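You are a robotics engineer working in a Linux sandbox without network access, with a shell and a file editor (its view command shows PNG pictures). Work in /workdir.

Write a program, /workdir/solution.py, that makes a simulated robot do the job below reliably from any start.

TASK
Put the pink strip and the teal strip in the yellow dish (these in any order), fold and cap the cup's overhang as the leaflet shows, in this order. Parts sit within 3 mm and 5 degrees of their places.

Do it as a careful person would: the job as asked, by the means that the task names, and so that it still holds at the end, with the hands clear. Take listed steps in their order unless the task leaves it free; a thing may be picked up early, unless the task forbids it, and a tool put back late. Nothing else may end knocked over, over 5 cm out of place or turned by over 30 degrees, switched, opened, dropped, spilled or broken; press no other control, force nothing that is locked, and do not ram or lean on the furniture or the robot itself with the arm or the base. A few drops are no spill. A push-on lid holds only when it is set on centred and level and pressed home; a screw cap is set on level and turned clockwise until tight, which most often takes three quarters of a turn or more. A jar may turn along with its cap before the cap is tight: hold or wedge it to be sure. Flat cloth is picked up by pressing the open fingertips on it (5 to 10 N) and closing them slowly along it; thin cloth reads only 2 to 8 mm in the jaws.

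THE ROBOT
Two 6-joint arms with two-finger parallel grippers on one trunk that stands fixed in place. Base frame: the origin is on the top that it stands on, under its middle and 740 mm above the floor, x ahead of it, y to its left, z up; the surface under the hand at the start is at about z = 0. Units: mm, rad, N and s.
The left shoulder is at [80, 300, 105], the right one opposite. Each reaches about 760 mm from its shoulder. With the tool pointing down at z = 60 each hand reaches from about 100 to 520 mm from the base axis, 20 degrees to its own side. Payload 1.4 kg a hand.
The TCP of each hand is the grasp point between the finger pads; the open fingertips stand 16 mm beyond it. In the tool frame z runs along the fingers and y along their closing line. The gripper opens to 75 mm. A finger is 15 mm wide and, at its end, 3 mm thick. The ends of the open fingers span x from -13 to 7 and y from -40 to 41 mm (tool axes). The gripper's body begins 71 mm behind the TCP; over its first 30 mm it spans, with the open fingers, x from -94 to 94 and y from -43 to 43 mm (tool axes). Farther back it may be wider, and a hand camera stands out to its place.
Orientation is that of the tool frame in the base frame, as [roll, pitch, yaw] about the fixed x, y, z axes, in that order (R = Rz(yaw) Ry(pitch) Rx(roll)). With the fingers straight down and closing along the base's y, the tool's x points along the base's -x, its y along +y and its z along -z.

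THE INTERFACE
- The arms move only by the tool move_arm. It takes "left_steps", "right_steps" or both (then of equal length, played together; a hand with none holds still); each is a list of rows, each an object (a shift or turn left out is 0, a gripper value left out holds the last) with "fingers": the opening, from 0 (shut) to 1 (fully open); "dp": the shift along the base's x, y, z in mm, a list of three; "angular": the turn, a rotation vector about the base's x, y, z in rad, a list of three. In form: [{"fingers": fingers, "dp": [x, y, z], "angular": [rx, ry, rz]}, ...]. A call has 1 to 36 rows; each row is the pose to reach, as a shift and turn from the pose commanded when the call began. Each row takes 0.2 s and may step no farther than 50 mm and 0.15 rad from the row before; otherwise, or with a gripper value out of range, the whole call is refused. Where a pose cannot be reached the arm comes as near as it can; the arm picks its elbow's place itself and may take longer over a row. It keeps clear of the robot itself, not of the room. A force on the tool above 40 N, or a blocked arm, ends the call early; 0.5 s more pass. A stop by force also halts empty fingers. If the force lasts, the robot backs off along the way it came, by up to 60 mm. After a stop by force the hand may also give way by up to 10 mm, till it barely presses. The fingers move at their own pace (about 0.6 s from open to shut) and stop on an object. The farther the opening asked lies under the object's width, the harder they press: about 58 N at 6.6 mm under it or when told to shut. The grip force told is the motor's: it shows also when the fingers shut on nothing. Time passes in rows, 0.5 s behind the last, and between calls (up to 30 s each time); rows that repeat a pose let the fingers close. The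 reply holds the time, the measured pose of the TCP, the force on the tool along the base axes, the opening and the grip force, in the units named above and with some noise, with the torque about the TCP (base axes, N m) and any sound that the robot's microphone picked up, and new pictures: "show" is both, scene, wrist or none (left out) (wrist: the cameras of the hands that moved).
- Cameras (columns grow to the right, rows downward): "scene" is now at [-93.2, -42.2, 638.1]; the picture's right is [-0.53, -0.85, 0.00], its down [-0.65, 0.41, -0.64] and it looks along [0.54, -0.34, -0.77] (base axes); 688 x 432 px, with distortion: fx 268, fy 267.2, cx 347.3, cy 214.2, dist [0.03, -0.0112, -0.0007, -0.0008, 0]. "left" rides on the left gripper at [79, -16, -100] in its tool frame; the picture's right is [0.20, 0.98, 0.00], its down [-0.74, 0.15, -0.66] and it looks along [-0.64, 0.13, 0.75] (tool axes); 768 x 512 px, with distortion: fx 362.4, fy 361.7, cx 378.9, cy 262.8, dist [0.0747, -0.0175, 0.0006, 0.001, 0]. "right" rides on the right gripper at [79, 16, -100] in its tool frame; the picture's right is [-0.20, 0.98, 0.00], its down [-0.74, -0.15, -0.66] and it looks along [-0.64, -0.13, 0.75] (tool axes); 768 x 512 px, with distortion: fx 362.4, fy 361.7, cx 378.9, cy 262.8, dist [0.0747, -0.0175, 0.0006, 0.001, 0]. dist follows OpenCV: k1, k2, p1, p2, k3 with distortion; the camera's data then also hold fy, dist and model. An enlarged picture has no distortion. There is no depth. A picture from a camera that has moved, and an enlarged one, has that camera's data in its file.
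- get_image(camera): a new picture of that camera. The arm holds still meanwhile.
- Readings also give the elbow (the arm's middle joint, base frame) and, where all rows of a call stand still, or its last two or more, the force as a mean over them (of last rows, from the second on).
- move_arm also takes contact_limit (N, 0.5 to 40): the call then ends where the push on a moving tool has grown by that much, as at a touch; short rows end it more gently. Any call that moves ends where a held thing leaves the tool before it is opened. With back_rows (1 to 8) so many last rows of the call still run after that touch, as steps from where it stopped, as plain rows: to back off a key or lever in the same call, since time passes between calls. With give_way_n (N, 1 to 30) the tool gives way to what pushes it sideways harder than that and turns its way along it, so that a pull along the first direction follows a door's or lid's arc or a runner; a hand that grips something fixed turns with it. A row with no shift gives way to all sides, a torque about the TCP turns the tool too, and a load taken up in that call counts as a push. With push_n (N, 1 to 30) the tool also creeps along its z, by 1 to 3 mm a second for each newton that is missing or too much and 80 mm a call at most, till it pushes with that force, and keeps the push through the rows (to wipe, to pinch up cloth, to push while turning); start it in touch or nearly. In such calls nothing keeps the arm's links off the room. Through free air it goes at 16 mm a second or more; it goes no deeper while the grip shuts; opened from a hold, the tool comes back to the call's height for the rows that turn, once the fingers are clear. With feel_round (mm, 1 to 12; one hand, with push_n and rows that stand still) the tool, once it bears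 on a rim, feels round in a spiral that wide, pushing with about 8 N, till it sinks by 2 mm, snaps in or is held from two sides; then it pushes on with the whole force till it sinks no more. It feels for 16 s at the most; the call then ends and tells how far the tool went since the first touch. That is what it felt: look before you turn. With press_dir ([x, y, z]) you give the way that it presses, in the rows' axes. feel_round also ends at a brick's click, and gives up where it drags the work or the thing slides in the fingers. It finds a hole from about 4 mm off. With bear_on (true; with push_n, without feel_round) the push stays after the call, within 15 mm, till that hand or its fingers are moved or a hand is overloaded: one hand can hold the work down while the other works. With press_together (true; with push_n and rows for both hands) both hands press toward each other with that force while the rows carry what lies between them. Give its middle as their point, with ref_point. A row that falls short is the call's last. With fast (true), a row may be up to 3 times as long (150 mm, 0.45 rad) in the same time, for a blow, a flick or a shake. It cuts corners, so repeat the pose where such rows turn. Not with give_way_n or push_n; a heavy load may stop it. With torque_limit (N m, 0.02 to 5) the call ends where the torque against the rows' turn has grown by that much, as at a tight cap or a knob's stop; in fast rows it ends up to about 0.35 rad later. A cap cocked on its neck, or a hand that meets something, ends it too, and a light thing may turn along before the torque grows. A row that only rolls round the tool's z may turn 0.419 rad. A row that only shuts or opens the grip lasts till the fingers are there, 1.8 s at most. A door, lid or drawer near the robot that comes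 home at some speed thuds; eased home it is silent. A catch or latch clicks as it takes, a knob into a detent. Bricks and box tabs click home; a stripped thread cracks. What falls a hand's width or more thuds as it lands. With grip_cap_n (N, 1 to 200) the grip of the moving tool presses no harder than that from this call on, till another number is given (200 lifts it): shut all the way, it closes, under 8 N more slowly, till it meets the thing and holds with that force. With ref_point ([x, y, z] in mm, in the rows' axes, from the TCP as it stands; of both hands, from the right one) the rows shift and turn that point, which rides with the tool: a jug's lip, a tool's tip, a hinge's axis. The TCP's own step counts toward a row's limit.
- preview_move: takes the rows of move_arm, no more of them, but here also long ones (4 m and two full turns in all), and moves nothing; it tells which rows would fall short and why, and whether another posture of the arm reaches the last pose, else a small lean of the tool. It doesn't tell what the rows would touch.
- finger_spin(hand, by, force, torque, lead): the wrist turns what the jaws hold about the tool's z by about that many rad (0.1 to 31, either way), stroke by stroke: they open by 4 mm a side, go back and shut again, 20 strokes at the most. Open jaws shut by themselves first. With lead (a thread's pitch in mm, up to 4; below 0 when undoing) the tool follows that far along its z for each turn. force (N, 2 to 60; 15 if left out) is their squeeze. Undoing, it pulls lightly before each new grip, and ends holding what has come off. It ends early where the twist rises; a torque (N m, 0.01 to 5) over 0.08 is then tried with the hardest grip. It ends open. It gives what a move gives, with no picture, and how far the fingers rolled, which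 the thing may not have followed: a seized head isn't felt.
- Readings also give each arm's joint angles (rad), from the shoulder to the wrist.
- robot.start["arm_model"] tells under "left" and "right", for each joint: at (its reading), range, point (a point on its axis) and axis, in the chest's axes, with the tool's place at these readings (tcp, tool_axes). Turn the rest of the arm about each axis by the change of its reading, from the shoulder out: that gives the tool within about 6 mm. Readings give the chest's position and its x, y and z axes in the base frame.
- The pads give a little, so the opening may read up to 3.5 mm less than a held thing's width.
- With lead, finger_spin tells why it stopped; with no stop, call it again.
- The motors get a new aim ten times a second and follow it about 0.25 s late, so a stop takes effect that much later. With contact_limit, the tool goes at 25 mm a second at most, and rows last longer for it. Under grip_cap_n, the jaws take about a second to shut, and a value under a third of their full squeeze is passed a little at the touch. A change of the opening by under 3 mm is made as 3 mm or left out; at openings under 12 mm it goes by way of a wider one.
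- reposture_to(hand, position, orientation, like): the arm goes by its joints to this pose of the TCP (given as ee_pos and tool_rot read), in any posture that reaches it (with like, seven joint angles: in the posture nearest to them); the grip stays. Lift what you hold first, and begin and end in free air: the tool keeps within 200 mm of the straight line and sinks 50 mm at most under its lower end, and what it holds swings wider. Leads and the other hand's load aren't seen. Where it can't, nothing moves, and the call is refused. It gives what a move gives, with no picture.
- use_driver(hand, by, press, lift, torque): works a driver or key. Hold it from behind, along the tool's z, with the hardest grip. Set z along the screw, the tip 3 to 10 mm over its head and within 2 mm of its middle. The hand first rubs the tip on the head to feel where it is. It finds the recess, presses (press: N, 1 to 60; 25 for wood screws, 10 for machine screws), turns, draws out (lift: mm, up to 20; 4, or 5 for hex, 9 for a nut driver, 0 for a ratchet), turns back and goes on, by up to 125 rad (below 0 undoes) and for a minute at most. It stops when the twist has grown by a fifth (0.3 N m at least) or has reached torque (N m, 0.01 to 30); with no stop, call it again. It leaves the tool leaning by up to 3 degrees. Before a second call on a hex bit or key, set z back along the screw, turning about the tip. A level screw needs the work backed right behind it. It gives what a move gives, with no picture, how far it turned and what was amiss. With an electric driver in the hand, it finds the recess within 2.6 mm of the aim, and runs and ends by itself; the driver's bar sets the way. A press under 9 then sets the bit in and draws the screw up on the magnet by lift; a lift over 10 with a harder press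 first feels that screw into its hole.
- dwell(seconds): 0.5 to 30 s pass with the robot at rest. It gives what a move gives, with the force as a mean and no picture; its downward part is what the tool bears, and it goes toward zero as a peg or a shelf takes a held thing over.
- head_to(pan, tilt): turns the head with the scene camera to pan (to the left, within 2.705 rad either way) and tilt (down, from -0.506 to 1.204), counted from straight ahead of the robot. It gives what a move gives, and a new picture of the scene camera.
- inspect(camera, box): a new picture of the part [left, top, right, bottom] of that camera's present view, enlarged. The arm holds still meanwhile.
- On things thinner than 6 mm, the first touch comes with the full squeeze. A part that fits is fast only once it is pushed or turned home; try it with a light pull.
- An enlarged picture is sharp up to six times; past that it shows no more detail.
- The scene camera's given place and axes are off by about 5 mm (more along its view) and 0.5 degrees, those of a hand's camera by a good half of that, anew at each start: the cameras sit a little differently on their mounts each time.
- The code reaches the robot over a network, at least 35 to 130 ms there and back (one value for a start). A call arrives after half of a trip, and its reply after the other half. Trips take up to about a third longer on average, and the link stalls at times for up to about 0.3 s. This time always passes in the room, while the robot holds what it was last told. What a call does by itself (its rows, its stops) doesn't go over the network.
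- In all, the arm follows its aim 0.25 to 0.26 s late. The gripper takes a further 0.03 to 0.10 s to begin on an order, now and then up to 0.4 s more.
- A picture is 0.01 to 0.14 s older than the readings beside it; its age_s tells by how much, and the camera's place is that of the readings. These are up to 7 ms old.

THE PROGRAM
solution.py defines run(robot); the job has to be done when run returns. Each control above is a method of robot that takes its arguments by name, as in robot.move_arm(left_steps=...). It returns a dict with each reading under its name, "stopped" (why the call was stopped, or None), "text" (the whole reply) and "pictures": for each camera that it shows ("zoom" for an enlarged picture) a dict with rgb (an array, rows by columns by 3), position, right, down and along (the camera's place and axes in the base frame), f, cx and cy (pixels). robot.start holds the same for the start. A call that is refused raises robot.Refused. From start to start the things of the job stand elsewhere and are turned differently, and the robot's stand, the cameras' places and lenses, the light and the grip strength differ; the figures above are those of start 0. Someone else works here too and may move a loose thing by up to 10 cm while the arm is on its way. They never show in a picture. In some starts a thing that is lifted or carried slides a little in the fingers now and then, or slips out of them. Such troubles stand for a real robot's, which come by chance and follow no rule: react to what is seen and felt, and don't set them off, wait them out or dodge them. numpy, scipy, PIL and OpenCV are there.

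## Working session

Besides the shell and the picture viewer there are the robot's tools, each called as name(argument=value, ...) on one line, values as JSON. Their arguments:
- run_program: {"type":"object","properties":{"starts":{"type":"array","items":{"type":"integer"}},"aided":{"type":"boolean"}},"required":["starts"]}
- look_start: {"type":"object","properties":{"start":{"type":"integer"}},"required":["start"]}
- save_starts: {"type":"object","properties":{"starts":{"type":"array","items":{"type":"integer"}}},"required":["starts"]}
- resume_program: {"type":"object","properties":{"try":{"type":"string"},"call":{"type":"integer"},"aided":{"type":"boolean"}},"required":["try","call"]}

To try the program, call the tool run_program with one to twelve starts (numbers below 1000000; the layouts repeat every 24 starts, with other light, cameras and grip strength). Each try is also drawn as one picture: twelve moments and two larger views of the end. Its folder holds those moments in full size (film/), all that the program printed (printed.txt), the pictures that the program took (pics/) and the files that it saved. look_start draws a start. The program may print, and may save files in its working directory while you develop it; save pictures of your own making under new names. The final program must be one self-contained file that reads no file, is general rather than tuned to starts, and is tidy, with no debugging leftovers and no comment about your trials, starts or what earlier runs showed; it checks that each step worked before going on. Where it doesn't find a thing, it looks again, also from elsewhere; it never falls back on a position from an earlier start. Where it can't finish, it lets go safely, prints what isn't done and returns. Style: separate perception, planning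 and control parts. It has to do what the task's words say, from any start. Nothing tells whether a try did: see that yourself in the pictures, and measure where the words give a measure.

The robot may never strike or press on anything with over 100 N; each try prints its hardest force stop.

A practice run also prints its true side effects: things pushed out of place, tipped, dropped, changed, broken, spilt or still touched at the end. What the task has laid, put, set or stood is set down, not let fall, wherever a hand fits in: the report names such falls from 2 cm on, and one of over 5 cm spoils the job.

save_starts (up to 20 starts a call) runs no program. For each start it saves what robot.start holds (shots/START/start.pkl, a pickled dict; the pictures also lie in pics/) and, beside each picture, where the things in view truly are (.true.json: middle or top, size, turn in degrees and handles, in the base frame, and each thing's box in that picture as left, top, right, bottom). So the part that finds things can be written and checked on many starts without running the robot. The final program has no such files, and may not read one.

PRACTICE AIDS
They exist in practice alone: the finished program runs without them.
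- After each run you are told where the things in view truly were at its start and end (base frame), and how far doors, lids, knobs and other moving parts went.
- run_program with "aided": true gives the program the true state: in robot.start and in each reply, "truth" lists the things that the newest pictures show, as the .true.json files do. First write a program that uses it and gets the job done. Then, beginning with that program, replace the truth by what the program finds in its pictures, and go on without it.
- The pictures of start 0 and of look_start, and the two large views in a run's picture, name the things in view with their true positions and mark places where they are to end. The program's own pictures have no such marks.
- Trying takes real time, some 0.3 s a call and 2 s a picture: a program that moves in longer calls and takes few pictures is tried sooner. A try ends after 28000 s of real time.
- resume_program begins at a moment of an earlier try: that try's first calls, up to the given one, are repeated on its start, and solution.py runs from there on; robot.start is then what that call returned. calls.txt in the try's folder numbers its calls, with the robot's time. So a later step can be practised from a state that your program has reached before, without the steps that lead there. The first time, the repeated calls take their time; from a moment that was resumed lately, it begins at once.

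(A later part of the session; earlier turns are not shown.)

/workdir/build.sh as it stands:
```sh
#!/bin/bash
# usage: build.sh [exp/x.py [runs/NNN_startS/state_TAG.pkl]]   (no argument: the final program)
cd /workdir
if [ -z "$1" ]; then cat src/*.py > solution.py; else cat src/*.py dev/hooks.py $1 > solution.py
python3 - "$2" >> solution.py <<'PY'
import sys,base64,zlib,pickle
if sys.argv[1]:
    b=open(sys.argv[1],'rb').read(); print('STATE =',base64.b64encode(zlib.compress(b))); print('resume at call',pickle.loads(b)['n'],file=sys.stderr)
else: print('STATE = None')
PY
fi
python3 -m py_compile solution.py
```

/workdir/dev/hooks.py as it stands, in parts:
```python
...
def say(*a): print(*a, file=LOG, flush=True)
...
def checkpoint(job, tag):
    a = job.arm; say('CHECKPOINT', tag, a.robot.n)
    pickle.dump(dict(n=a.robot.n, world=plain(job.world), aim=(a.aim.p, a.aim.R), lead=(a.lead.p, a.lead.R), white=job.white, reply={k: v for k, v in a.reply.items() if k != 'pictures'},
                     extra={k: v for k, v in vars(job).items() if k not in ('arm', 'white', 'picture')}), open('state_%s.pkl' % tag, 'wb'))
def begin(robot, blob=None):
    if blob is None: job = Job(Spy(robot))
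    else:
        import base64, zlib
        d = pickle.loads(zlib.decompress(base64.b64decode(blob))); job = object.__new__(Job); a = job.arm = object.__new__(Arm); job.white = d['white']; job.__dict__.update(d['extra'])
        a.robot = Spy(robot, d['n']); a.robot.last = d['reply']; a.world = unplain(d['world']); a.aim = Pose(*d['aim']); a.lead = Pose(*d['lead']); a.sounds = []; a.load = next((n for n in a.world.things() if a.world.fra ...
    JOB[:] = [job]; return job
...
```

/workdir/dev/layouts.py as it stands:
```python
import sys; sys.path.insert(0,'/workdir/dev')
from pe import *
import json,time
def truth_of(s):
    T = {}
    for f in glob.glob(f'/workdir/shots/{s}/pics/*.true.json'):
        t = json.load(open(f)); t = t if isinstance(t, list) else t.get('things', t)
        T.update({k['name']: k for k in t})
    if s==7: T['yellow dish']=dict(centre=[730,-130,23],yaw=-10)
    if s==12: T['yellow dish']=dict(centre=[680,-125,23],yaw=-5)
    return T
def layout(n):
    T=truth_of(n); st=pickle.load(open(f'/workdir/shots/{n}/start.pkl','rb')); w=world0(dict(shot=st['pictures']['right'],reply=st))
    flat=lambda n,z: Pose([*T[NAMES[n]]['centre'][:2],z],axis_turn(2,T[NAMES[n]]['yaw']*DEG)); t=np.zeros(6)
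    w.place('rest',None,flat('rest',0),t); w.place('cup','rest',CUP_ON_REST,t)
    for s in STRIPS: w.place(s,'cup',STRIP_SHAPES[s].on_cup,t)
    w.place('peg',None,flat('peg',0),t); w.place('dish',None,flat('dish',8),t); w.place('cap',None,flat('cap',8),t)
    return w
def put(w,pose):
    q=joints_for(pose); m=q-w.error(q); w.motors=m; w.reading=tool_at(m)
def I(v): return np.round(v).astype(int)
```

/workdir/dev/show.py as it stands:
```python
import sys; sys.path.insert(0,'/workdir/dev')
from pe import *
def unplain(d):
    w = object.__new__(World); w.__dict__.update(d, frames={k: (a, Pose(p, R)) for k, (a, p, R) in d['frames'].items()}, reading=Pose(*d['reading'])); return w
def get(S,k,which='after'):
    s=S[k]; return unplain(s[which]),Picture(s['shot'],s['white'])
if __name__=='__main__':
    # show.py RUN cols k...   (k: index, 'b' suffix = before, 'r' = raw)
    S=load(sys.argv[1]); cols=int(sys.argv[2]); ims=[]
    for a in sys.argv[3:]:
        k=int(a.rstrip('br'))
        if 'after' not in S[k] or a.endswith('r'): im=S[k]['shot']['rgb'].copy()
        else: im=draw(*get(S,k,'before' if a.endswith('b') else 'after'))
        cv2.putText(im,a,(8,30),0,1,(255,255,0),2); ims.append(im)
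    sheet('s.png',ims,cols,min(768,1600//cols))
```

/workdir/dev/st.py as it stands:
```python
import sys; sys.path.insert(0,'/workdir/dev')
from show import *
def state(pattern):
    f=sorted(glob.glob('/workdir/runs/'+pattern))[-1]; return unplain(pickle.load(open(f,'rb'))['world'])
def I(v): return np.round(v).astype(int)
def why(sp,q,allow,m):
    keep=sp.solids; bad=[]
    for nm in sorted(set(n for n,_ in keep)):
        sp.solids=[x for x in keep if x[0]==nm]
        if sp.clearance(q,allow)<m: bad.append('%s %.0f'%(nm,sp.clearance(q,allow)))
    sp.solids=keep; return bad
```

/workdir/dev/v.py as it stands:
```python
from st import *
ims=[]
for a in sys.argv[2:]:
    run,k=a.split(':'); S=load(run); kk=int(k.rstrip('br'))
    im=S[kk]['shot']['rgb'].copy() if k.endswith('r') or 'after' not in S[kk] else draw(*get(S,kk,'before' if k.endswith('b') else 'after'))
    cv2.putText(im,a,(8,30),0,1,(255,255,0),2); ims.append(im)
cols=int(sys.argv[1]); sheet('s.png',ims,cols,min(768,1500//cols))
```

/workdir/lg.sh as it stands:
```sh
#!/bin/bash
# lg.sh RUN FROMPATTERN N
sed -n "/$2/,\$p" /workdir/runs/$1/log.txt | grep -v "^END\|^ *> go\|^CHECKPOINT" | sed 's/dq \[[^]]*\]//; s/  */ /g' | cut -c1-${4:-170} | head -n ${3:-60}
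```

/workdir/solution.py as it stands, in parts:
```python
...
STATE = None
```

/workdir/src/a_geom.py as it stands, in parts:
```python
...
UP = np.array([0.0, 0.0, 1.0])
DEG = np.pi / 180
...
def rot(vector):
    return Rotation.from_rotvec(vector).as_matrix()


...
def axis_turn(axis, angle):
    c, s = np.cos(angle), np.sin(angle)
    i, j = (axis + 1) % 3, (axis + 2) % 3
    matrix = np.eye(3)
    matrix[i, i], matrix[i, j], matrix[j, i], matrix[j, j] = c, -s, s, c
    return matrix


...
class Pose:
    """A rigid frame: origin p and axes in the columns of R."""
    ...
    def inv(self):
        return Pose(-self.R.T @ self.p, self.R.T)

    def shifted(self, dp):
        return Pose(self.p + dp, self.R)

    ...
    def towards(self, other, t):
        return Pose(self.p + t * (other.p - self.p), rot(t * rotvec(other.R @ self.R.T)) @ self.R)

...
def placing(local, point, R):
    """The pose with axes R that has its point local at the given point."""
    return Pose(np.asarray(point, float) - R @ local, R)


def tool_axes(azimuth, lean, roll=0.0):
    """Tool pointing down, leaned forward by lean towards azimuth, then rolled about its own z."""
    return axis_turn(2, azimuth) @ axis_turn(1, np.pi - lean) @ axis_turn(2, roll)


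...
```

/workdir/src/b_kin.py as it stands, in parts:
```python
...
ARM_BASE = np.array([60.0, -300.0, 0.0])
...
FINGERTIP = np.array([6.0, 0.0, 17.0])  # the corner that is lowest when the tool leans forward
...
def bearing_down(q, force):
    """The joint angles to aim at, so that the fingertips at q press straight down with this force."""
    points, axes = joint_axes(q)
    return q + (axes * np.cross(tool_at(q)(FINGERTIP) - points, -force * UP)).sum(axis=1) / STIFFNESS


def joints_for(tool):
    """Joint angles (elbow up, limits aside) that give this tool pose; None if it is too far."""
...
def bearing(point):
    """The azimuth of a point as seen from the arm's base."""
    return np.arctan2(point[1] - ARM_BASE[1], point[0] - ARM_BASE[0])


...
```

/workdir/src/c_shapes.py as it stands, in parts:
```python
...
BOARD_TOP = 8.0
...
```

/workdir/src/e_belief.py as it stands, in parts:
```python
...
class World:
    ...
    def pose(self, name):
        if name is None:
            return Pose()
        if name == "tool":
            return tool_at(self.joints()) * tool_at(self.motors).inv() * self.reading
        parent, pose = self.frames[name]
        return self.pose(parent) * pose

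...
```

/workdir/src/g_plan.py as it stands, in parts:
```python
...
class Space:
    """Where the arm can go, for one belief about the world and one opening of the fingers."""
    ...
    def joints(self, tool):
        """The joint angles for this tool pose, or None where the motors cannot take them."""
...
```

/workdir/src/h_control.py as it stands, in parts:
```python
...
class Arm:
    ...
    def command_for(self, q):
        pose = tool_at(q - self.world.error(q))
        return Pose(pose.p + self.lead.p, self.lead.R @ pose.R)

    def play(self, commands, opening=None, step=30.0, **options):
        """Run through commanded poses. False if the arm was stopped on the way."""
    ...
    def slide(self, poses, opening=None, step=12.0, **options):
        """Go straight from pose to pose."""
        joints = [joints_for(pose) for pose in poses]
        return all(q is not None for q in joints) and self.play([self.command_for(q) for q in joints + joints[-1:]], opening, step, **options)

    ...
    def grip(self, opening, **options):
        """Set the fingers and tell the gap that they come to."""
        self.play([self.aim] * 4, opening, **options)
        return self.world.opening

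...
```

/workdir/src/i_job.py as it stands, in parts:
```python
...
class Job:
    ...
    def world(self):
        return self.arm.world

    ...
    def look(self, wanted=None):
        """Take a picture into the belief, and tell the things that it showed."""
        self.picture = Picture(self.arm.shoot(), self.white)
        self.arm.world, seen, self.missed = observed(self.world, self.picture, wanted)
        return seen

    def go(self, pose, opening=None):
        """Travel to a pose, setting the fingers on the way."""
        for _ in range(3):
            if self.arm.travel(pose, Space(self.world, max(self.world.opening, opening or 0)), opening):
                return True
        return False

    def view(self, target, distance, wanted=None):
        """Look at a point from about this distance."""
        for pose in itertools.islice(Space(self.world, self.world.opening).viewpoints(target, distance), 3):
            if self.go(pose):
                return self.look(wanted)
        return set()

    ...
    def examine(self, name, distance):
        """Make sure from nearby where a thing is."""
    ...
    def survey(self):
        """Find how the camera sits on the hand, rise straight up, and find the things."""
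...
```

```bash
cd /workdir && export PYTHONPATH=$PYTHONPATH:dev; python3 - <<'E'
from layouts import *
for n in range(24):
    T=truth_of(n)
    if 'small pine board' not in T: print(n,'-'); continue
    b=T['small pine board']; B=Pose([*b['centre'][:2],0],axis_turn(2,b['yaw']*DEG)).inv(); c=np.array(T['gold foot cap']['centre']); r=np.linalg.norm((c-ARM_BASE)[:2])
    if r>670: print(n,int(r),'board',b['centre'][:2],b['yaw'],'cap on board',I(B(c))[:2],'dish',I(B(np.array(T['yellow dish']['centre'])))[:2],T['yellow dish']['yaw']-b['yaw'],'peg',I(B(np.array(T['purple cup peg']['centre'])))[:2], 'tilt',T['gold foot cap'].get('tilt'))
E
cat > exp/b1.py <<'E'
@guarded
def run(robot):
    job = begin(robot, STATE); arm = job.arm
    if STATE is None: job.survey(); job.examine('cap', 240); checkpoint(job, 'b')
    def tell(tag):
        job.look(); say(tag, {n: (TRUTH[n]['centre'], TRUTH[n]['yaw']) for n in ('gold foot cap', 'small pine board', 'yellow dish') if n in TRUTH})
    tell('before')
    for force in (6, 18):
        cap = job.world.pose('cap').p; way = job.world.pose('dish').R[:, 0]
        spot = cap * [1, 1, 0] - 85 * way + BOARD_TOP * UP
        poses = [placing(FINGERTIP, spot - d * way, tool_axes(bearing(spot), 45 * DEG)) for d in (0, 30)]
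        if not job.go(poses[0].shifted(25 * UP), 0): say('no way'); return
        job.look(); arm.slide([poses[0].shifted(5 * UP), poses[0]], step=4)
        q = [joints_for(p) for p in poses]
        arm.play([arm.command_for(bearing_down(q[0], force))] * 3, step=4)
        arm.play([arm.command_for(bearing_down(q[1], force))] * 3, step=3)
        arm.slide([poses[1], poses[1].shifted(30 * UP)])
        job.view(job.world.pose('cap').p, 300)
        tell('after %d' % force)
E
./build.sh exp/b1.py
```

```text
3 689 board [731.0, -189.0] -23.0 cap on board [ 56 -85] dish [ 0 46] 0.0 peg [-258  -56] tilt 0
4 674 board [753.0, -182.0] 5.0 cap on board [ -28 -106] dish [-1 46] 0.0 peg [-237  111] tilt 0
7 -
8 745 board [771.0, -180.0] -2.0 cap on board [ 36 -80] dish [ 0 46] 0.0 peg [-246   19] tilt 0
9 744 board [738.0, -174.0] -5.0 cap on board [  76 -111] dish [ 0 46] 0.0 peg [-264   23] tilt 0
11 701 board [773.0, -188.0] -16.0 cap on board [ 15 -96] dish [ 0 46] 0.0 peg [-258    9] tilt 0
12 -
13 704 board [719.0, -191.0] -4.0 cap on board [ 51 -83] dish [ 0 46] 0.0 peg [-239  109] tilt 0
16 695 board [690.0, -168.0] -9.0 cap on board [ 79 -84] dish [ 0 46] 0.0 peg [-222   -6] tilt 0
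17 721 board [687.0, -155.0] 1.0 cap on board [  91 -101] dish [ 0 46] 0.0 peg [-208   32] tilt 14
19 688 board [710.0, -152.0] -14.0 cap on board [ 56 -76] dish [ 0 45] 0.0 peg [-232  -29] tilt 0
20 756 board [779.0, -191.0] -11.0 cap on board [ 52 -75] dish [ 0 46] 0.0 peg [-267   34] tilt 0
23 689 board [739.0, -158.0] -22.0 cap on board [  54 -107] dish [ 0 46] 0.0 peg [-267  -23] tilt 0
```

run_program(starts=[9], aided=true)

```text
start 9: the program ran to its end; ended at 29 s after 14 calls; force stops 0; side effects: none; picture: runs/028_start9/film.png
truly, at the start (base frame, mm): pink strip middle [217.0, -169.0, 84.0], turned -8.0 degrees; dish top [742.0, -128.0, 12.0], turned -5.0 degrees; teal strip middle [226.0, -138.0, 82.0], turned -175.0 degrees; purple cup peg middle [477.0, -128.0, 91.0], turned -64.0 degrees; slim cup middle [215.0, -156.0, 50.0], turned -91.0 degrees; gold foot cap middle [804.0, -291.0, 14.0], turned -38.0 degrees; fifth vinyl tab middle [302.0, -167.0, 73.0], turned to -4.0 degrees (shut 90.0, open 0.0); fourth vinyl tab middle [303.0, -148.0, 73.0], turned to -4.0 degrees (shut 90.0, open 0.0); eighth vinyl tab middle [302.0, -167.0, 27.0], turned to -4.0 degrees (shut 90.0, open 0.0); first vinyl tab middle [303.0, -148.0, 27.0], turned to -4.0 degrees (shut 90.0, open 0.0); leaflet middle [530.0, 131.0, 133.0], turned -1.0 degrees; wooden cup rest middle [220.0, -156.0, 23.0], turned -1.0 degrees; small pine board middle [738.0, -174.0, 4.0], turned -5.0 degrees; yellow dish middle [742.0, -128.0, 23.0], turned -5.0 degrees
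truly, at the end (base frame, mm): pink strip middle [217.0, -169.0, 84.0], turned -8.0 degrees; dish top [742.0, -128.0, 12.0], turned -5.0 degrees; teal strip middle [226.0, -138.0, 82.0], turned -175.0 degrees; purple cup peg middle [477.0, -128.0, 91.0], turned -64.0 degrees; slim cup middle [215.0, -156.0, 50.0], turned -91.0 degrees; gold foot cap middle [804.0, -291.0, 14.0], turned -38.0 degrees; small pine board middle [738.0, -174.0, 4.0], turned -5.0 degrees; yellow dish middle [742.0, -128.0, 23.0], turned -5.0 degrees; leaflet middle [530.0, 131.0, 133.0], turned -1.0 degrees; fifth vinyl tab middle [302.0, -167.0, 73.0], turned to -4.0 degrees (shut 90.0, open 0.0); fourth vinyl tab middle [303.0, -148.0, 73.0], turned to -4.0 degrees (shut 90.0, open 0.0); eighth vinyl tab middle [302.0, -167.0, 27.0], turned to -4.0 degrees (shut 90.0, open 0.0); first vinyl tab middle [303.0, -148.0, 27.0], turned to -4.0 degrees (shut 90.0, open 0.0)
truly, parts that move: fifth vinyl tab turns from 90 (shut) to 0 (open) degrees: -4 at the start, -4 to -4 on the way, -4 at the end; fourth vinyl tab turns from 90 (shut) to 0 (open) degrees: -4 at the start, -4 to -4 on the way, -4 at the end; eighth vinyl tab turns from 90 (shut) to 0 (open) degrees: -4 at the start, -4 to -4 on the way, -4 at the end; first vinyl tab turns from 90 (shut) to 0 (open) degrees: -4 at the start, -4 to -4 on the way, -4 at the end; sixth vinyl tab turns from 90 (shut) to 0 (open) degrees: -4 at the start, -4 to -4 on the way, -4 at the end; third vinyl tab turns from 90 (shut) to 0 (open) degrees: -4 at the start, -4 to -4 on the way, -4 at the end; seventh vinyl tab turns from 90 (shut) to 0 (open) degrees: -4 at the start, -4 to -4 on the way, -4 at the end
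```

```bash
cd /workdir && export PYTHONPATH=$PYTHONPATH:dev; ./lg.sh 028_start9 "examine" 30 220; cat > /tmp/t16.py <<'E'
from st import *
w=state('028_start9/state_b.pkl'); sp=Space(w,0); cap=w.pose('cap').p; way=w.pose('dish').R[:,0]; spot=cap*[1,1,0]-85*way+8*UP; print(spot)
for lean in (35,40,45,50,55):
  for h in (0,25):
    p=placing(FINGERTIP,spot+h*UP,tool_axes(bearing(spot),lean*DEG)); q=joints_for(p); print(lean,h,None if q is None else (I(q/DEG),sp.joints(p) is not None))
E
python3 /tmp/t16.py
```

```text
> examine cap 240
 #12 t28 r15 p [ 725.7 -269.4 100.5] w 22.3/0 F [-0. -0. 1.] off [-1.4 0.1 0.9] 
 pic 5 #13 cap(3.3,0.5)[ 7. -3. -1.] 
 pic 6 #14 cap(0.1,0.2)[ 7. -2. -1.] 
before {'gold foot cap': ([804.0, -291.0, 14.0], -38.0), 'small pine board': ([738.0, -174.0, 4.0], -5.0), 'yellow dish': ([742.0, -128.0, 23.0], -5.0)}
< go False
no way
[ 726.7 -285.9    7.9]
35 0 None
35 25 None
40 0 None
40 25 None
45 0 (array([ 1, 71, 24, 40, 90,  0]), True)
45 25 None
50 0 (array([ 1, 61, 48, 21, 90,  0]), True)
50 25 (array([ 1, 60, 43, 26, 90,  0]), True)
55 0 (array([ 1, 56, 61,  8, 90,  0]), True)
55 25 (array([ 1, 54, 58, 13, 90,  0]), True)
```

```bash
cd /workdir && sed -i 's/85 \* way/115 * way/; s/45 \* DEG/46 * DEG/' exp/b1.py && ./build.sh exp/b1.py runs/028_start9/state_b.pkl
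```

```text
resume at call 13
```

resume_program(try="028_start9", call=13, aided=true)

```text
start 9: the program ran to its end; ended at 80 s after 19 calls; force stops 0; side effects: none; picture: runs/029_start9/film.png
truly, at the start (base frame, mm): pink strip middle [217.0, -169.0, 84.0], turned -8.0 degrees; dish top [742.0, -128.0, 12.0], turned -5.0 degrees; teal strip middle [226.0, -138.0, 82.0], turned -175.0 degrees; purple cup peg middle [477.0, -128.0, 91.0], turned -64.0 degrees; slim cup middle [215.0, -156.0, 50.0], turned -91.0 degrees; gold foot cap middle [804.0, -291.0, 14.0], turned -38.0 degrees; fifth vinyl tab middle [302.0, -167.0, 73.0], turned to -4.0 degrees (shut 90.0, open 0.0); fourth vinyl tab middle [303.0, -148.0, 73.0], turned to -4.0 degrees (shut 90.0, open 0.0); eighth vinyl tab middle [302.0, -167.0, 27.0], turned to -4.0 degrees (shut 90.0, open 0.0); first vinyl tab middle [303.0, -148.0, 27.0], turned to -4.0 degrees (shut 90.0, open 0.0); leaflet middle [530.0, 131.0, 133.0], turned -1.0 degrees; wooden cup rest middle [220.0, -156.0, 23.0], turned -1.0 degrees; small pine board middle [738.0, -174.0, 4.0], turned -5.0 degrees; yellow dish middle [742.0, -128.0, 23.0], turned -5.0 degrees
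truly, at the end (base frame, mm): pink strip middle [217.0, -169.0, 84.0], turned -8.0 degrees; dish top [742.0, -128.0, 12.0], turned -5.0 degrees; teal strip middle [226.0, -138.0, 82.0], turned -175.0 degrees; purple cup peg middle [477.0, -128.0, 91.0], turned -64.0 degrees; slim cup middle [215.0, -156.0, 50.0], turned -91.0 degrees; gold foot cap middle [804.0, -291.0, 14.0], turned -38.0 degrees; small pine board middle [738.0, -174.0, 4.0], turned -5.0 degrees; yellow dish middle [742.0, -128.0, 23.0], turned -5.0 degrees; leaflet middle [530.0, 131.0, 133.0], turned -1.0 degrees; fifth vinyl tab middle [302.0, -167.0, 73.0], turned to -4.0 degrees (shut 90.0, open 0.0); fourth vinyl tab middle [303.0, -148.0, 73.0], turned to -4.0 degrees (shut 90.0, open 0.0); first vinyl tab middle [303.0, -148.0, 27.0], turned to -4.0 degrees (shut 90.0, open 0.0)
truly, parts that move: fifth vinyl tab turns from 90 (shut) to 0 (open) degrees: -4 at the start, -4 to -4 on the way, -4 at the end; fourth vinyl tab turns from 90 (shut) to 0 (open) degrees: -4 at the start, -4 to -4 on the way, -4 at the end; eighth vinyl tab turns from 90 (shut) to 0 (open) degrees: -4 at the start, -4 to -4 on the way, -4 at the end; first vinyl tab turns from 90 (shut) to 0 (open) degrees: -4 at the start, -4 to -4 on the way, -4 at the end
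```

```bash
cd /workdir && ./lg.sh 029_start9 "before" 30 220
```

```text
before {'gold foot cap': ([804.0, -291.0, 14.0], -38.0), 'small pine board': ([738.0, -174.0, 4.0], -5.0), 'yellow dish': ([742.0, -128.0, 23.0], -5.0)}
 #15 t35 r25 p [ 684.9 -279.2 46. ] w 0.0/41 F [2. 0. 0.] off [-0.1 0.3 -0.6] 
 pic 2 #16 cap(1.3,0.5)[ 8. -2. -0.] 
 #17 t38 r8 p [ 684.6 -279.8 23.4] w 0.0/40 F [-0. -0. 1.] off [-0. 0.7 1.5] 
 #18 t40 r10 p [ 681.3 -280.6 18.8] w 0.0/40 F [-1. 1. 4.] off [19.7 0.9 19. ] 
 #19 t43 r13 p [ 653.3 -278.4 18.6] w 0.0/41 F [5. 0. 7.] off [22. 0.7 18.5] 
 #20 t45 r7 p [ 655. -278.1 50. ] w 0.0/41 F [-5. 0. -2.] off [ 0.1 0.5 -2. ] 
 #21 t51 r25 p [ 697. -245.9 137.3] w 0.0/40 F [-5. 0. -2.] off [1. 0.2 1.4] 
 pic 3 #22 cap(1.4,0.2)[ 8. -3. -0.] 
 pic 4 #23 cap(0.0,0.1)[ 8. -3. -0.] 
after 6 {'gold foot cap': ([804.0, -291.0, 14.0], -38.0), 'small pine board': ([738.0, -174.0, 4.0], -5.0), 'yellow dish': ([742.0, -128.0, 23.0], -5.0)}
 #24 t58 r25 p [ 683.8 -281.8 46.8] w 0.0/41 F [ 2. -0. 0.] off [-0.6 0.3 0. ] 
 pic 5 #25 cap(2.5,0.2)[ 8. -2. -1.] 
 #26 t61 r9 p [ 684.2 -279.6 23. ] w 0.0/41 F [-1. -0. 2.] off [-0.2 1. 2.1] 
 #27 t67 r26 p [ 673.6 -281.7 10.4] w 0.0/40 F [ 2. 0. 20.] off [63.3 1.3 47.6] 
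 #28 t70 r13 p [ 646.1 -279.2 11.2] w 0.0/41 F [ 5. 0. 18.] off [66.6 1.7 46.7] 
 #29 t73 r12 p [ 655.3 -279.3 50.3] w 0.0/40 F [-2. -0. -1.] off [ 0.7 -0.6 -1. ] 
 #30 t79 r25 p [ 694.9 -246.1 132.7] w 0.0/40 F [ 5. -0. -0.] off [-0.8 -0. -2.5] 
 pic 6 #31 cap(1.1,0.1)[ 8. -2. -1.] 
 pic 7 #32 cap(0.1,0.1)[ 8. -2. -1.] 
after 18 {'gold foot cap': ([804.0, -291.0, 14.0], -38.0), 'small pine board': ([738.0, -174.0, 4.0], -5.0), 'yellow dish': ([742.0, -128.0, 23.0], -5.0)}
```

```bash
cd /workdir && cat > exp/b2.py <<'E'
@guarded
def run(robot):
    job = begin(robot, STATE); arm = job.arm
    def tell(tag):
        job.view(job.world.pose('cap').p * .5 + job.world.pose('dish').p * .5, 400); say(tag, {n: (TRUTH[n]['centre'], TRUTH[n]['yaw']) for n in ('gold foot cap', 'small pine board', 'yellow dish') if n in TRUTH})
    tell('before')
    dish = job.world.pose('dish'); way = dish.R[:, 0]
    spot = dish((-55, -68, 16)); axes = tool_axes(np.arctan2(way[1], way[0]), 42 * DEG)
    poses = [placing(FINGERTIP, spot - d * way, axes) for d in (0, 20)]
    if not job.go(poses[0].shifted(45 * UP), 30): say('no way'); return
    job.look(); arm.slide([poses[0].shifted(25 * UP), poses[0]], step=4); arm.grip(0, grip_cap_n=40)
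    q = [joints_for(p) for p in poses]
    arm.play([arm.command_for(bearing_down(q[0], 12))] * 3, step=4)
    arm.play([arm.command_for(bearing_down(q[1], 12))] * 3, step=3)
    arm.slide([poses[1]]); arm.grip(30); arm.slide([poses[1].shifted(45 * UP)])
    tell('after dish pull')
    b = TRUTH['small pine board']; off = (job.world.pose('cap').p - TRUTH['gold foot cap']['centre']) * [1, 1, 0]
    B = Pose(np.array([*b['centre'][:2], 0]) + off, axis_turn(2, b['yaw'] * DEG))
    poses = [placing(FINGERTIP, B((-85, y, 1.5)), tool_axes(0, 40 * DEG)) for y in (-135, -120 + 35)]
    if not job.go(poses[0].shifted(30 * UP), 0): say('no way'); return
    job.look(); arm.slide([poses[0].shifted(8 * UP), poses[0]], step=4)
    for t in (.33, .66, 1): arm.slide([poses[0].towards(poses[1], t)], step=3)
    arm.slide([poses[0].towards(poses[1], .8).shifted(30 * UP)])
    tell('after push')
E
./build.sh exp/b2.py runs/028_start9/state_b.pkl
```

```text
resume at call 13
```

resume_program(try="028_start9", call=13, aided=true)

```text
start 9: the program ran to its end; ended at 32 s after 2 calls; force stops 0; side effects: none; picture: runs/030_start9/film.png
truly, at the start (base frame, mm): pink strip middle [217.0, -169.0, 84.0], turned -8.0 degrees; dish top [742.0, -128.0, 12.0], turned -5.0 degrees; teal strip middle [226.0, -138.0, 82.0], turned -175.0 degrees; purple cup peg middle [477.0, -128.0, 91.0], turned -64.0 degrees; slim cup middle [215.0, -156.0, 50.0], turned -91.0 degrees; gold foot cap middle [804.0, -291.0, 14.0], turned -38.0 degrees; fifth vinyl tab middle [302.0, -167.0, 73.0], turned to -4.0 degrees (shut 90.0, open 0.0); fourth vinyl tab middle [303.0, -148.0, 73.0], turned to -4.0 degrees (shut 90.0, open 0.0); eighth vinyl tab middle [302.0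, -167.0, 27.0], turned to -4.0 degrees (shut 90.0, open 0.0); first vinyl tab middle [303.0, -148.0, 27.0], turned to -4.0 degrees (shut 90.0, open 0.0); leaflet middle [530.0, 131.0, 133.0], turned -1.0 degrees; wooden cup rest middle [220.0, -156.0, 23.0], turned -1.0 degrees; small pine board middle [738.0, -174.0, 4.0], turned -5.0 degrees; yellow dish middle [742.0, -128.0, 23.0], turned -5.0 degrees
truly, at the end (base frame, mm): pink strip middle [217.0, -169.0, 84.0], turned -8.0 degrees; dish top [742.0, -128.0, 12.0], turned -5.0 degrees; teal strip middle [226.0, -138.0, 82.0], turned -175.0 degrees; purple cup peg middle [477.0, -128.0, 91.0], turned -64.0 degrees; slim cup middle [215.0, -156.0, 50.0], turned -91.0 degrees; gold foot cap middle [804.0, -291.0, 14.0], turned -38.0 degrees; leaflet middle [530.0, 131.0, 133.0], turned -1.0 degrees; small pine board middle [738.0, -174.0, 4.0], turned -5.0 degrees; yellow dish middle [742.0, -128.0, 23.0], turned -5.0 degrees; fifth vinyl tab middle [302.0, -167.0, 73.0], turned to -4.0 degrees (shut 90.0, open 0.0); fourth vinyl tab middle [303.0, -148.0, 73.0], turned to -4.0 degrees (shut 90.0, open 0.0); eighth vinyl tab middle [302.0, -167.0, 27.0], turned to -4.0 degrees (shut 90.0, open 0.0); first vinyl tab middle [303.0, -148.0, 27.0], turned to -4.0 degrees (shut 90.0, open 0.0); wooden cup rest middle [220.0, -156.0, 23.0], turned -1.0 degrees
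truly, parts that move: fifth vinyl tab turns from 90 (shut) to 0 (open) degrees: -4 at the start, -4 to -4 on the way, -4 at the end; fourth vinyl tab turns from 90 (shut) to 0 (open) degrees: -4 at the start, -4 to -4 on the way, -4 at the end; eighth vinyl tab turns from 90 (shut) to 0 (open) degrees: -4 at the start, -4 to -4 on the way, -4 at the end; first vinyl tab turns from 90 (shut) to 0 (open) degrees: -4 at the start, -4 to -4 on the way, -4 at the end
```

```bash
cd /workdir && ./lg.sh 030_start9 "before" 40 220
```

```text
before {'gold foot cap': ([804.0, -291.0, 14.0], -38.0), 'small pine board': ([738.0, -174.0, 4.0], -5.0), 'yellow dish': ([742.0, -128.0, 23.0], -5.0)}
< go False
no way
```

```bash
cd /workdir && sed -i 's/(-55, -68, 16)/(-65, -68, 16)/; s/42 \* DEG/50 * DEG/; s/poses\[0\].shifted(45 \* UP)/poses[0].shifted(35 * UP)/' exp/b2.py && ./build.sh exp/b2.py runs/028_start9/state_b.pkl
```

```text
resume at call 13
```

resume_program(try="028_start9", call=13, aided=true)

```text
start 9: the program ran to its end; ended at 80 s after 22 calls; force stops 0; side effects: none; picture: runs/031_start9/film.png
truly, at the start (base frame, mm): pink strip middle [217.0, -169.0, 84.0], turned -8.0 degrees; dish top [742.0, -128.0, 12.0], turned -5.0 degrees; teal strip middle [226.0, -138.0, 82.0], turned -175.0 degrees; purple cup peg middle [477.0, -128.0, 91.0], turned -64.0 degrees; slim cup middle [215.0, -156.0, 50.0], turned -91.0 degrees; gold foot cap middle [804.0, -291.0, 14.0], turned -38.0 degrees; fifth vinyl tab middle [302.0, -167.0, 73.0], turned to -4.0 degrees (shut 90.0, open 0.0); fourth vinyl tab middle [303.0, -148.0, 73.0], turned to -4.0 degrees (shut 90.0, open 0.0); eighth vinyl tab middle [302.0, -167.0,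 27.0], turned to -4.0 degrees (shut 90.0, open 0.0); first vinyl tab middle [303.0, -148.0, 27.0], turned to -4.0 degrees (shut 90.0, open 0.0); leaflet middle [530.0, 131.0, 133.0], turned -1.0 degrees; wooden cup rest middle [220.0, -156.0, 23.0], turned -1.0 degrees; small pine board middle [738.0, -174.0, 4.0], turned -5.0 degrees; yellow dish middle [742.0, -128.0, 23.0], turned -5.0 degrees
truly, at the end (base frame, mm): pink strip middle [217.0, -169.0, 84.0], turned -8.0 degrees; dish top [732.0, -104.0, 12.0], turned -10.0 degrees; teal strip middle [226.0, -138.0, 82.0], turned -175.0 degrees; purple cup peg middle [477.0, -128.0, 91.0], turned -64.0 degrees; slim cup middle [215.0, -156.0, 50.0], turned -91.0 degrees; gold foot cap middle [800.0, -272.0, 14.0], turned -43.0 degrees; leaflet middle [530.0, 131.0, 133.0], turned -1.0 degrees; small pine board middle [744.0, -150.0, 4.0], turned -10.0 degrees; yellow dish middle [732.0, -104.0, 23.0], turned -10.0 degrees; fifth vinyl tab middle [302.0, -167.0, 73.0], turned to -4.0 degrees (shut 90.0, open 0.0); fourth vinyl tab middle [303.0, -148.0, 73.0], turned to -4.0 degrees (shut 90.0, open 0.0); eighth vinyl tab middle [302.0, -167.0, 27.0], turned to -4.0 degrees (shut 90.0, open 0.0); first vinyl tab middle [303.0, -148.0, 27.0], turned to -4.0 degrees (shut 90.0, open 0.0); wooden cup rest middle [220.0, -156.0, 23.0], turned -1.0 degrees
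truly, parts that move: fifth vinyl tab turns from 90 (shut) to 0 (open) degrees: -4 at the start, -4 to -4 on the way, -4 at the end; fourth vinyl tab turns from 90 (shut) to 0 (open) degrees: -4 at the start, -4 to -4 on the way, -4 at the end; eighth vinyl tab turns from 90 (shut) to 0 (open) degrees: -4 at the start, -4 to -4 on the way, -4 at the end; first vinyl tab turns from 90 (shut) to 0 (open) degrees: -4 at the start, -4 to -4 on the way, -4 at the end
```

```bash
cd /workdir && ./lg.sh 031_start9 "before" 40 220
```

```text
before {'gold foot cap': ([804.0, -291.0, 14.0], -38.0), 'small pine board': ([738.0, -174.0, 4.0], -5.0), 'yellow dish': ([742.0, -128.0, 23.0], -5.0)}
 #16 t36 r18 p [ 664.1 -189.9 73.8] w 30.4/0 F [-4. -2. -0.] off [-0.5 0.3 0.4] 
 pic 2 #17 dish(4.4,0.1)[ 3. -1.] cap(4.2,0.7)[ 5. -0. -1.] 
 #18 t40 r12 p [ 664.1 -189.8 36.8] w 30.4/0 F [1. 1. 1.] off [-0.6 -0. 0.8] 
 #19 t42 r4 p [ 664.1 -190. 35.4] w 2.5/36 F [-3. -1. 0.] off [-0.6 -0.2 -0.6] 
 #20 t47 r19 p [ 656.7 -191.1 27.9] w 2.5/36 F [-2. -1. 13.] off [39.2 5.5 36.9] 
 #21 t49 r9 p [ 640.4 -190.1 28. ] w 2.5/36 F [ 5. 0. 12.] off [42.9 5.2 36.2] 
 #22 t51 r7 p [ 643.3 -189.8 34. ] w 2.5/36 F [-3. -1. -0.] off [-2.6 -1.4 -2. ] 
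 #23 t53 r4 p [ 644.9 -189.2 35.6] w 29.5/0 F [-3. -0. -0.] off [-1. -0.8 -0.4] 
 #24 t54 r5 p [ 646.1 -189. 79.2] w 29.5/0 F [ 1. -0. -1.] off [-0.1 -0.6 -1.8] 
 #25 t60 r21 p [ 591.2 -239.6 209.9] w 29.5/0 F [-9. 2. -4.] off [ 1.2 -0.4 0.2] 
 pic 3 #26 dish(11.4,1.0)[24. -0.] cap(11.7,1.0)[ 5. -1. -1.] 
after dish pull {'gold foot cap': ([804.0, -291.0, 14.0], -38.0), 'small pine board': ([738.0, -174.0, 4.0], -5.0), 'yellow dish': ([721.0, -129.0, 23.0], -5.0)}
 #27 t65 r18 p [ 632.9 -301. 38.6] w 0.0/32 F [1. 0. 1.] off [-0.2 -0.2 0.5] 
 pic 4 #28 cap(3.7,0.2)[ 5. -1. -0.] 
 #29 t68 r8 p [ 635.9 -299. 15.8] w 0.0/31 F [ 0. -1. 1.] off [-0.5 0.9 1.1] 
 #30 t70 r7 p [ 637.7 -286.5 15.5] w 0.0/31 F [-0. -1. 1.] off [-0. -2.9 0.9] 
 #31 t72 r7 p [ 639.8 -272.4 16.3] w 0.0/31 F [-5. -2. 1.] off [ 0.7 -5.1 1.8] 
 #32 t74 r7 p [ 640.8 -254.9 15.3] w 0.0/32 F [-2. -2. 0.] off [ 0.2 -4.5 0.8] 
 #33 t75 r4 p [ 639.9 -260.6 43.3] w 0.0/32 F [-0. 2. -1.] off [ 0.1 -0.3 -1.2] 
 #34 t79 r18 p [ 590.5 -240.3 207. ] w 0.0/31 F [ 2. -0. 0.] off [ 0.6 -0.8 -1.8] 
 pic 5 #35 dish(19.7,1.8)[ 14. -26.] cap(19.1,1.6)[ 10. -21. 0.] 
after push {'gold foot cap': ([800.0, -272.0, 14.0], -43.0), 'small pine board': ([744.0, -150.0, 4.0], -10.0), 'yellow dish': ([732.0, -104.0, 23.0], -10.0)}
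```

```bash
cd /workdir && cat > exp/b3.py <<'E'
@guarded
def run(robot):
    job = begin(robot, STATE); arm = job.arm
    def tell(tag):
        job.view(job.world.pose('cap').p * .5 + job.world.pose('dish').p * .5, 400); say(tag, {n: (TRUTH[n]['centre'], TRUTH[n]['yaw']) for n in ('gold foot cap', 'small pine board', 'yellow dish') if n in TRUTH})
    tell('before')
    def board():
        b = TRUTH['small pine board']; off = (job.world.pose('cap').p - TRUTH['gold foot cap']['centre']) * [1, 1, 0]
        return Pose(np.array([*b['centre'][:2], 0]) + off, axis_turn(2, b['yaw'] * DEG))
    for kind in ('top', 'side'):
        B = board(); way = B.R[:, 0]; w = 16 if kind == 'top' else 70
        axes = rot(way * (14 if kind == 'top' else 10) * DEG) @ tool_axes(np.arctan2(way[1], way[0]), 42 * DEG)
        if kind == 'top': poses = [placing(FINGERTIP + [0, w / 2, 0], B((x, -113, 8)), axes) for x in (-60, -80)]; force = 10
        else: poses = [placing(FINGERTIP - [0, w / 2, 0], B((x, y, 0.5)), axes) for x, y in ((-50, -127), (-80, -97))]; force = 0
        if not job.go(poses[0].shifted(30 * UP), w): say('no way'); return
        job.look(); arm.slide([poses[0].shifted(8 * UP), poses[0]], step=4); job.look()
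        q = [joints_for(p) for p in poses]
        arm.play([arm.command_for(bearing_down(q[0], force))] * 3, step=4)
        arm.play([arm.command_for(bearing_down(q[1], force))] * 3, step=3); job.look()
        arm.slide([poses[1], poses[1].shifted(30 * UP)])
        tell('after ' + kind)
E
./build.sh exp/b3.py runs/028_start9/state_b.pkl
```

```text
resume at call 13
```

resume_program(try="028_start9", call=13, aided=true)

```text
start 9: the program ran to its end; ended at 73 s after 22 calls; force stops 0; side effects: none; picture: runs/032_start9/film.png
truly, at the start (base frame, mm): pink strip middle [217.0, -169.0, 84.0], turned -8.0 degrees; dish top [742.0, -128.0, 12.0], turned -5.0 degrees; teal strip middle [226.0, -138.0, 82.0], turned -175.0 degrees; purple cup peg middle [477.0, -128.0, 91.0], turned -64.0 degrees; slim cup middle [215.0, -156.0, 50.0], turned -91.0 degrees; gold foot cap middle [804.0, -291.0, 14.0], turned -38.0 degrees; fifth vinyl tab middle [302.0, -167.0, 73.0], turned to -4.0 degrees (shut 90.0, open 0.0); fourth vinyl tab middle [303.0, -148.0, 73.0], turned to -4.0 degrees (shut 90.0, open 0.0); eighth vinyl tab middle [302.0, -167.0, 27.0], turned to -4.0 degrees (shut 90.0, open 0.0); first vinyl tab middle [303.0, -148.0, 27.0], turned to -4.0 degrees (shut 90.0, open 0.0); leaflet middle [530.0, 131.0, 133.0], turned -1.0 degrees; wooden cup rest middle [220.0, -156.0, 23.0], turned -1.0 degrees; small pine board middle [738.0, -174.0, 4.0], turned -5.0 degrees; yellow dish middle [742.0, -128.0, 23.0], turned -5.0 degrees
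truly, at the end (base frame, mm): pink strip middle [217.0, -169.0, 84.0], turned -8.0 degrees; dish top [745.0, -107.0, 12.0], turned -11.0 degrees; teal strip middle [226.0, -138.0, 82.0], turned -175.0 degrees; purple cup peg middle [477.0, -128.0, 91.0], turned -64.0 degrees; slim cup middle [215.0, -156.0, 50.0], turned -91.0 degrees; gold foot cap middle [790.0, -274.0, 14.0], turned -44.0 degrees; leaflet middle [530.0, 131.0, 133.0], turned -1.0 degrees; small pine board middle [737.0, -151.0, 4.0], turned -11.0 degrees; yellow dish middle [745.0, -107.0, 23.0], turned -11.0 degrees; fifth vinyl tab middle [302.0, -167.0, 73.0], turned to -4.0 degrees (shut 90.0, open 0.0); fourth vinyl tab middle [303.0, -148.0, 73.0], turned to -4.0 degrees (shut 90.0, open 0.0); eighth vinyl tab middle [302.0, -167.0, 27.0], turned to -4.0 degrees (shut 90.0, open 0.0); first vinyl tab middle [303.0, -148.0, 27.0], turned to -4.0 degrees (shut 90.0, open 0.0); wooden cup rest middle [220.0, -156.0, 23.0], turned -1.0 degrees
truly, parts that move: fifth vinyl tab turns from 90 (shut) to 0 (open) degrees: -4 at the start, -4 to -4 on the way, -4 at the end; fourth vinyl tab turns from 90 (shut) to 0 (open) degrees: -4 at the start, -4 to -4 on the way, -4 at the end; eighth vinyl tab turns from 90 (shut) to 0 (open) degrees: -4 at the start, -4 to -4 on the way, -4 at the end; first vinyl tab turns from 90 (shut) to 0 (open) degrees: -4 at the start, -4 to -4 on the way, -4 at the end
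```

```bash
cd /workdir && ./lg.sh 032_start9 "before" 40 220 | grep -v pic;  export PYTHONPATH=$PYTHONPATH:dev; python3 dev/v.py 2 032_start9:3r 032_start9:4r 032_start9:7r 032_start9:8r
```

```text
before {'gold foot cap': ([804.0, -291.0, 14.0], -38.0), 'small pine board': ([738.0, -174.0, 4.0], -5.0), 'yellow dish': ([742.0, -128.0, 23.0], -5.0)}
 #16 t36 r16 p [ 662.7 -292.8 53.5] w 16.3/0 F [-6. -0. -1.] off [0. 0.4 0.8] 
 #18 t39 r11 p [ 662.2 -291.6 21.4] w 16.3/0 F [-4. 0. -0.] off [-0.4 0.1 0.9] 
 #20 t43 r15 p [ 657. -293.4 14.8] w 16.6/1 F [-1. 0. 10.] off [30.8 1.9 26.7] 
 #21 t46 r9 p [ 642.1 -292.8 15.2] w 16.5/1 F [ 4. -0. 8.] off [36.2 1.1 26.4] 
 #23 t49 r8 p [ 640.1 -293.1 43.9] w 16.3/0 F [-5. -0. -2.] off [-0.6 -0.9 -1.8] 
 #24 t52 r16 p [ 591.3 -241.1 207.1] w 16.3/0 F [-2. -0. -2.] off [ 0.8 -0.9 -0.2] 
after top {'gold foot cap': ([802.0, -292.0, 14.0], -38.0), 'small pine board': ([737.0, -174.0, 4.0], -5.0), 'yellow dish': ([741.0, -129.0, 23.0], -5.0)}
 #26 t57 r16 p [ 675.4 -264.3 53.5] w 70.2/0 F [ 3. -0. 1.] off [-0.6 0. -0.8] 
 #28 t60 r11 p [ 675.8 -262.4 23.1] w 70.2/0 F [-0. 0. 2.] off [-0.4 0.6 0.8] 
 #30 t62 r3 p [ 676.1 -262.7 22.5] w 70.2/0 F [ 1. -0. 0.] off [-0.4 0.4 0.8] 
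 #31 t66 r17 p [ 650.5 -236.1 20.1] w 70.2/0 F [ 5. -1. -0.] off [ 1.4 -5. -1.2] 
 #33 t68 r6 p [ 650.7 -220.2 48. ] w 70.2/0 F [ 0. 1. -3.] off [ 1.1 -2.1 -2.6] 
 #34 t72 r16 p [ 590.3 -229. 207.7] w 70.2/0 F [4. 0. 2.] off [ 1.8 -0.5 -1.4] 
after side {'gold foot cap': ([790.0, -274.0, 14.0], -44.0), 'small pine board': ([737.0, -151.0, 4.0], -11.0), 'yellow dish': ([745.0, -107.0, 23.0], -11.0)}
```

View /workdir/view/s.png

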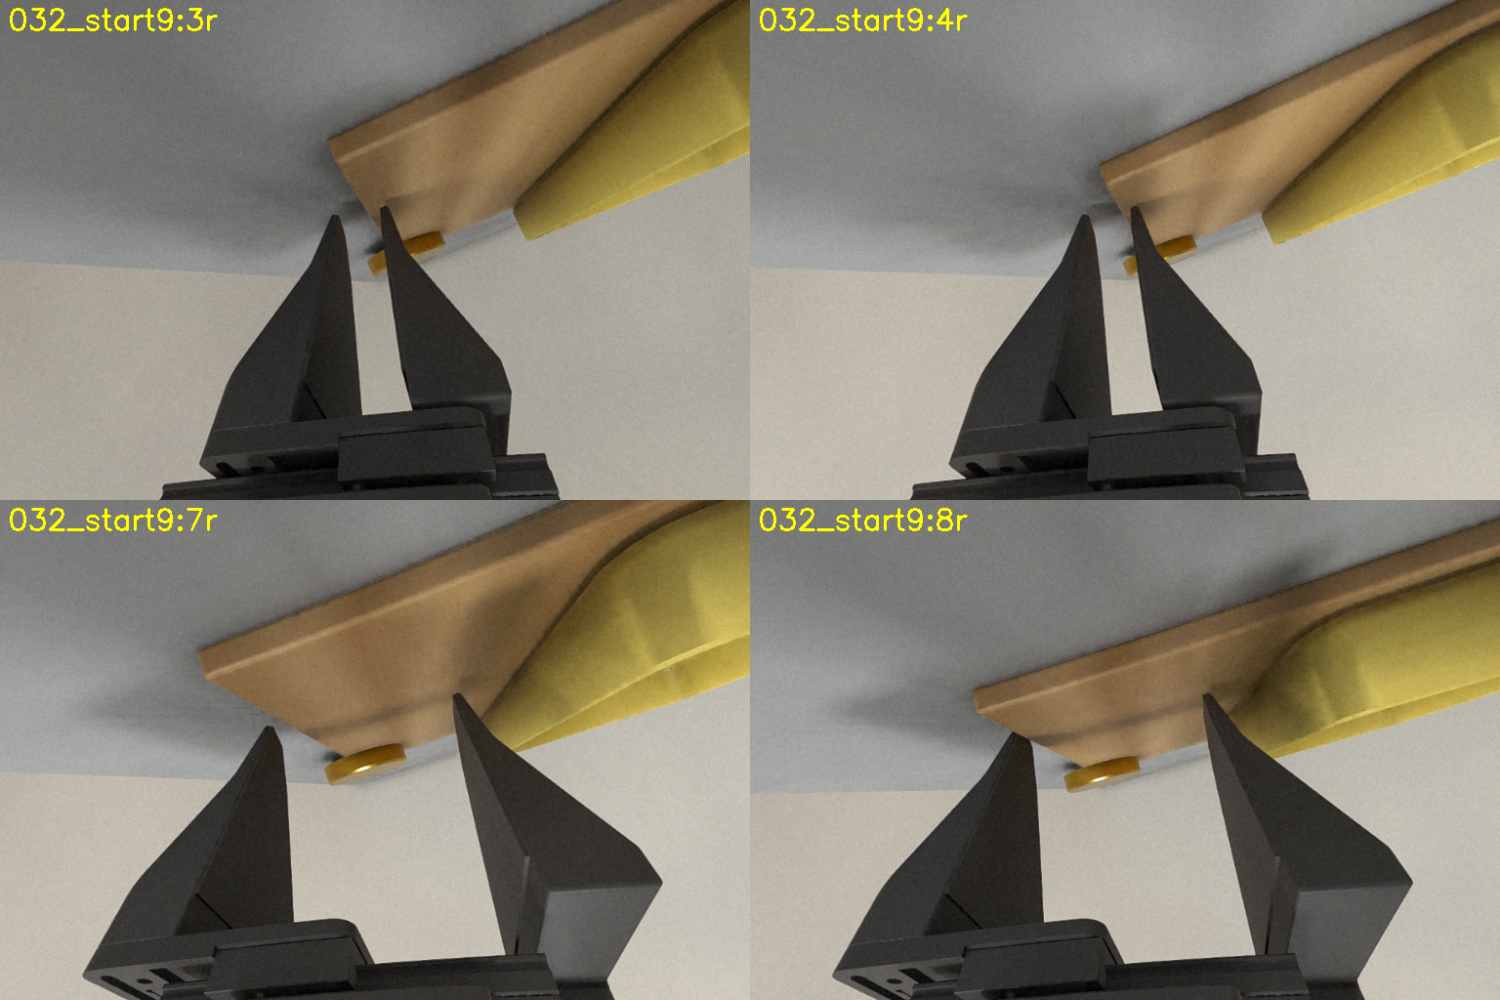

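```bash
cd /workdir && cat > exp/b4.py <<'E'
@guarded
def run(robot):
    job = begin(robot, STATE); arm = job.arm
    def tell(tag):
        job.view(job.world.pose('cap').p * .5 + job.world.pose('dish').p * .5, 400); say(tag, {n: (TRUTH[n]['centre'], TRUTH[n]['yaw']) for n in ('gold foot cap', 'small pine board', 'yellow dish') if n in TRUTH})
    tell('before')
    b = TRUTH['small pine board']; off = (job.world.pose('cap').p - TRUTH['gold foot cap']['centre']) * [1, 1, 0]
    for force, slant, w in ((12, 25, 24), (12, 12, 24)):
        b = TRUTH['small pine board']; B = Pose(np.array([*b['centre'][:2], 0]) + off, axis_turn(2, b['yaw'] * DEG)); way = B.R[:, 0]
        axes = rot(way * np.arcsin(4.5 / w)) @ tool_axes(np.arctan2(way[1], way[0]), 42 * DEG)
        poses = [placing(FINGERTIP + [0, w / 2, 0], B((x, y, 8)), axes) for x, y in ((-50, -120 + w - 8), (-50, -120 + w), (-80, -120 + w + 30 * np.tan(slant * DEG)))]
        if not job.go(poses[0].shifted(30 * UP), w): say('no way'); return
        job.look(); arm.slide([poses[0].shifted(8 * UP), poses[0]], step=4); job.look()
        q = [joints_for(p) for p in poses]
        arm.play([arm.command_for(bearing_down(q[0], force))] * 3, step=4)
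        arm.play([arm.command_for(bearing_down(k, force)) for k in q[1:] + q[-1:]], step=2); job.look()
        arm.slide([poses[2], poses[2].shifted(30 * UP)])
        tell('after %s' % slant)
E
./build.sh exp/b4.py runs/028_start9/state_b.pkl
```

```text
resume at call 13
```

resume_program(try="028_start9", call=13, aided=true)

```text
start 9: the program ran to its end; ended at 80 s after 22 calls; force stops 0; side effects: none; picture: runs/033_start9/film.png
truly, at the start (base frame, mm): pink strip middle [217.0, -169.0, 84.0], turned -8.0 degrees; dish top [742.0, -128.0, 12.0], turned -5.0 degrees; teal strip middle [226.0, -138.0, 82.0], turned -175.0 degrees; purple cup peg middle [477.0, -128.0, 91.0], turned -64.0 degrees; slim cup middle [215.0, -156.0, 50.0], turned -91.0 degrees; gold foot cap middle [804.0, -291.0, 14.0], turned -38.0 degrees; fifth vinyl tab middle [302.0, -167.0, 73.0], turned to -4.0 degrees (shut 90.0, open 0.0); fourth vinyl tab middle [303.0, -148.0, 73.0], turned to -4.0 degrees (shut 90.0, open 0.0); eighth vinyl tab middle [302.0, -167.0, 27.0], turned to -4.0 degrees (shut 90.0, open 0.0); first vinyl tab middle [303.0, -148.0, 27.0], turned to -4.0 degrees (shut 90.0, open 0.0); leaflet middle [530.0, 131.0, 133.0], turned -1.0 degrees; wooden cup rest middle [220.0, -156.0, 23.0], turned -1.0 degrees; small pine board middle [738.0, -174.0, 4.0], turned -5.0 degrees; yellow dish middle [742.0, -128.0, 23.0], turned -5.0 degrees
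truly, at the end (base frame, mm): pink strip middle [217.0, -169.0, 84.0], turned -8.0 degrees; dish top [740.0, -121.0, 12.0], turned -7.0 degrees; teal strip middle [226.0, -138.0, 82.0], turned -175.0 degrees; purple cup peg middle [477.0, -128.0, 91.0], turned -64.0 degrees; slim cup middle [215.0, -156.0, 50.0], turned -91.0 degrees; gold foot cap middle [795.0, -286.0, 14.0], turned -40.0 degrees; leaflet middle [530.0, 131.0, 133.0], turned -1.0 degrees; small pine board middle [734.0, -166.0, 4.0], turned -8.0 degrees; yellow dish middle [740.0, -121.0, 23.0], turned -7.0 degrees; fifth vinyl tab middle [302.0, -167.0, 73.0], turned to -4.0 degrees (shut 90.0, open 0.0); fourth vinyl tab middle [303.0, -148.0, 73.0], turned to -4.0 degrees (shut 90.0, open 0.0); eighth vinyl tab middle [302.0, -167.0, 27.0], turned to -4.0 degrees (shut 90.0, open 0.0); first vinyl tab middle [303.0, -148.0, 27.0], turned to -4.0 degrees (shut 90.0, open 0.0); wooden cup rest middle [220.0, -156.0, 23.0], turned -1.0 degrees
truly, parts that move: fifth vinyl tab turns from 90 (shut) to 0 (open) degrees: -4 at the start, -4 to -4 on the way, -4 at the end; fourth vinyl tab turns from 90 (shut) to 0 (open) degrees: -4 at the start, -4 to -4 on the way, -4 at the end; eighth vinyl tab turns from 90 (shut) to 0 (open) degrees: -4 at the start, -4 to -4 on the way, -4 at the end; first vinyl tab turns from 90 (shut) to 0 (open) degrees: -4 at the start, -4 to -4 on the way, -4 at the end
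```

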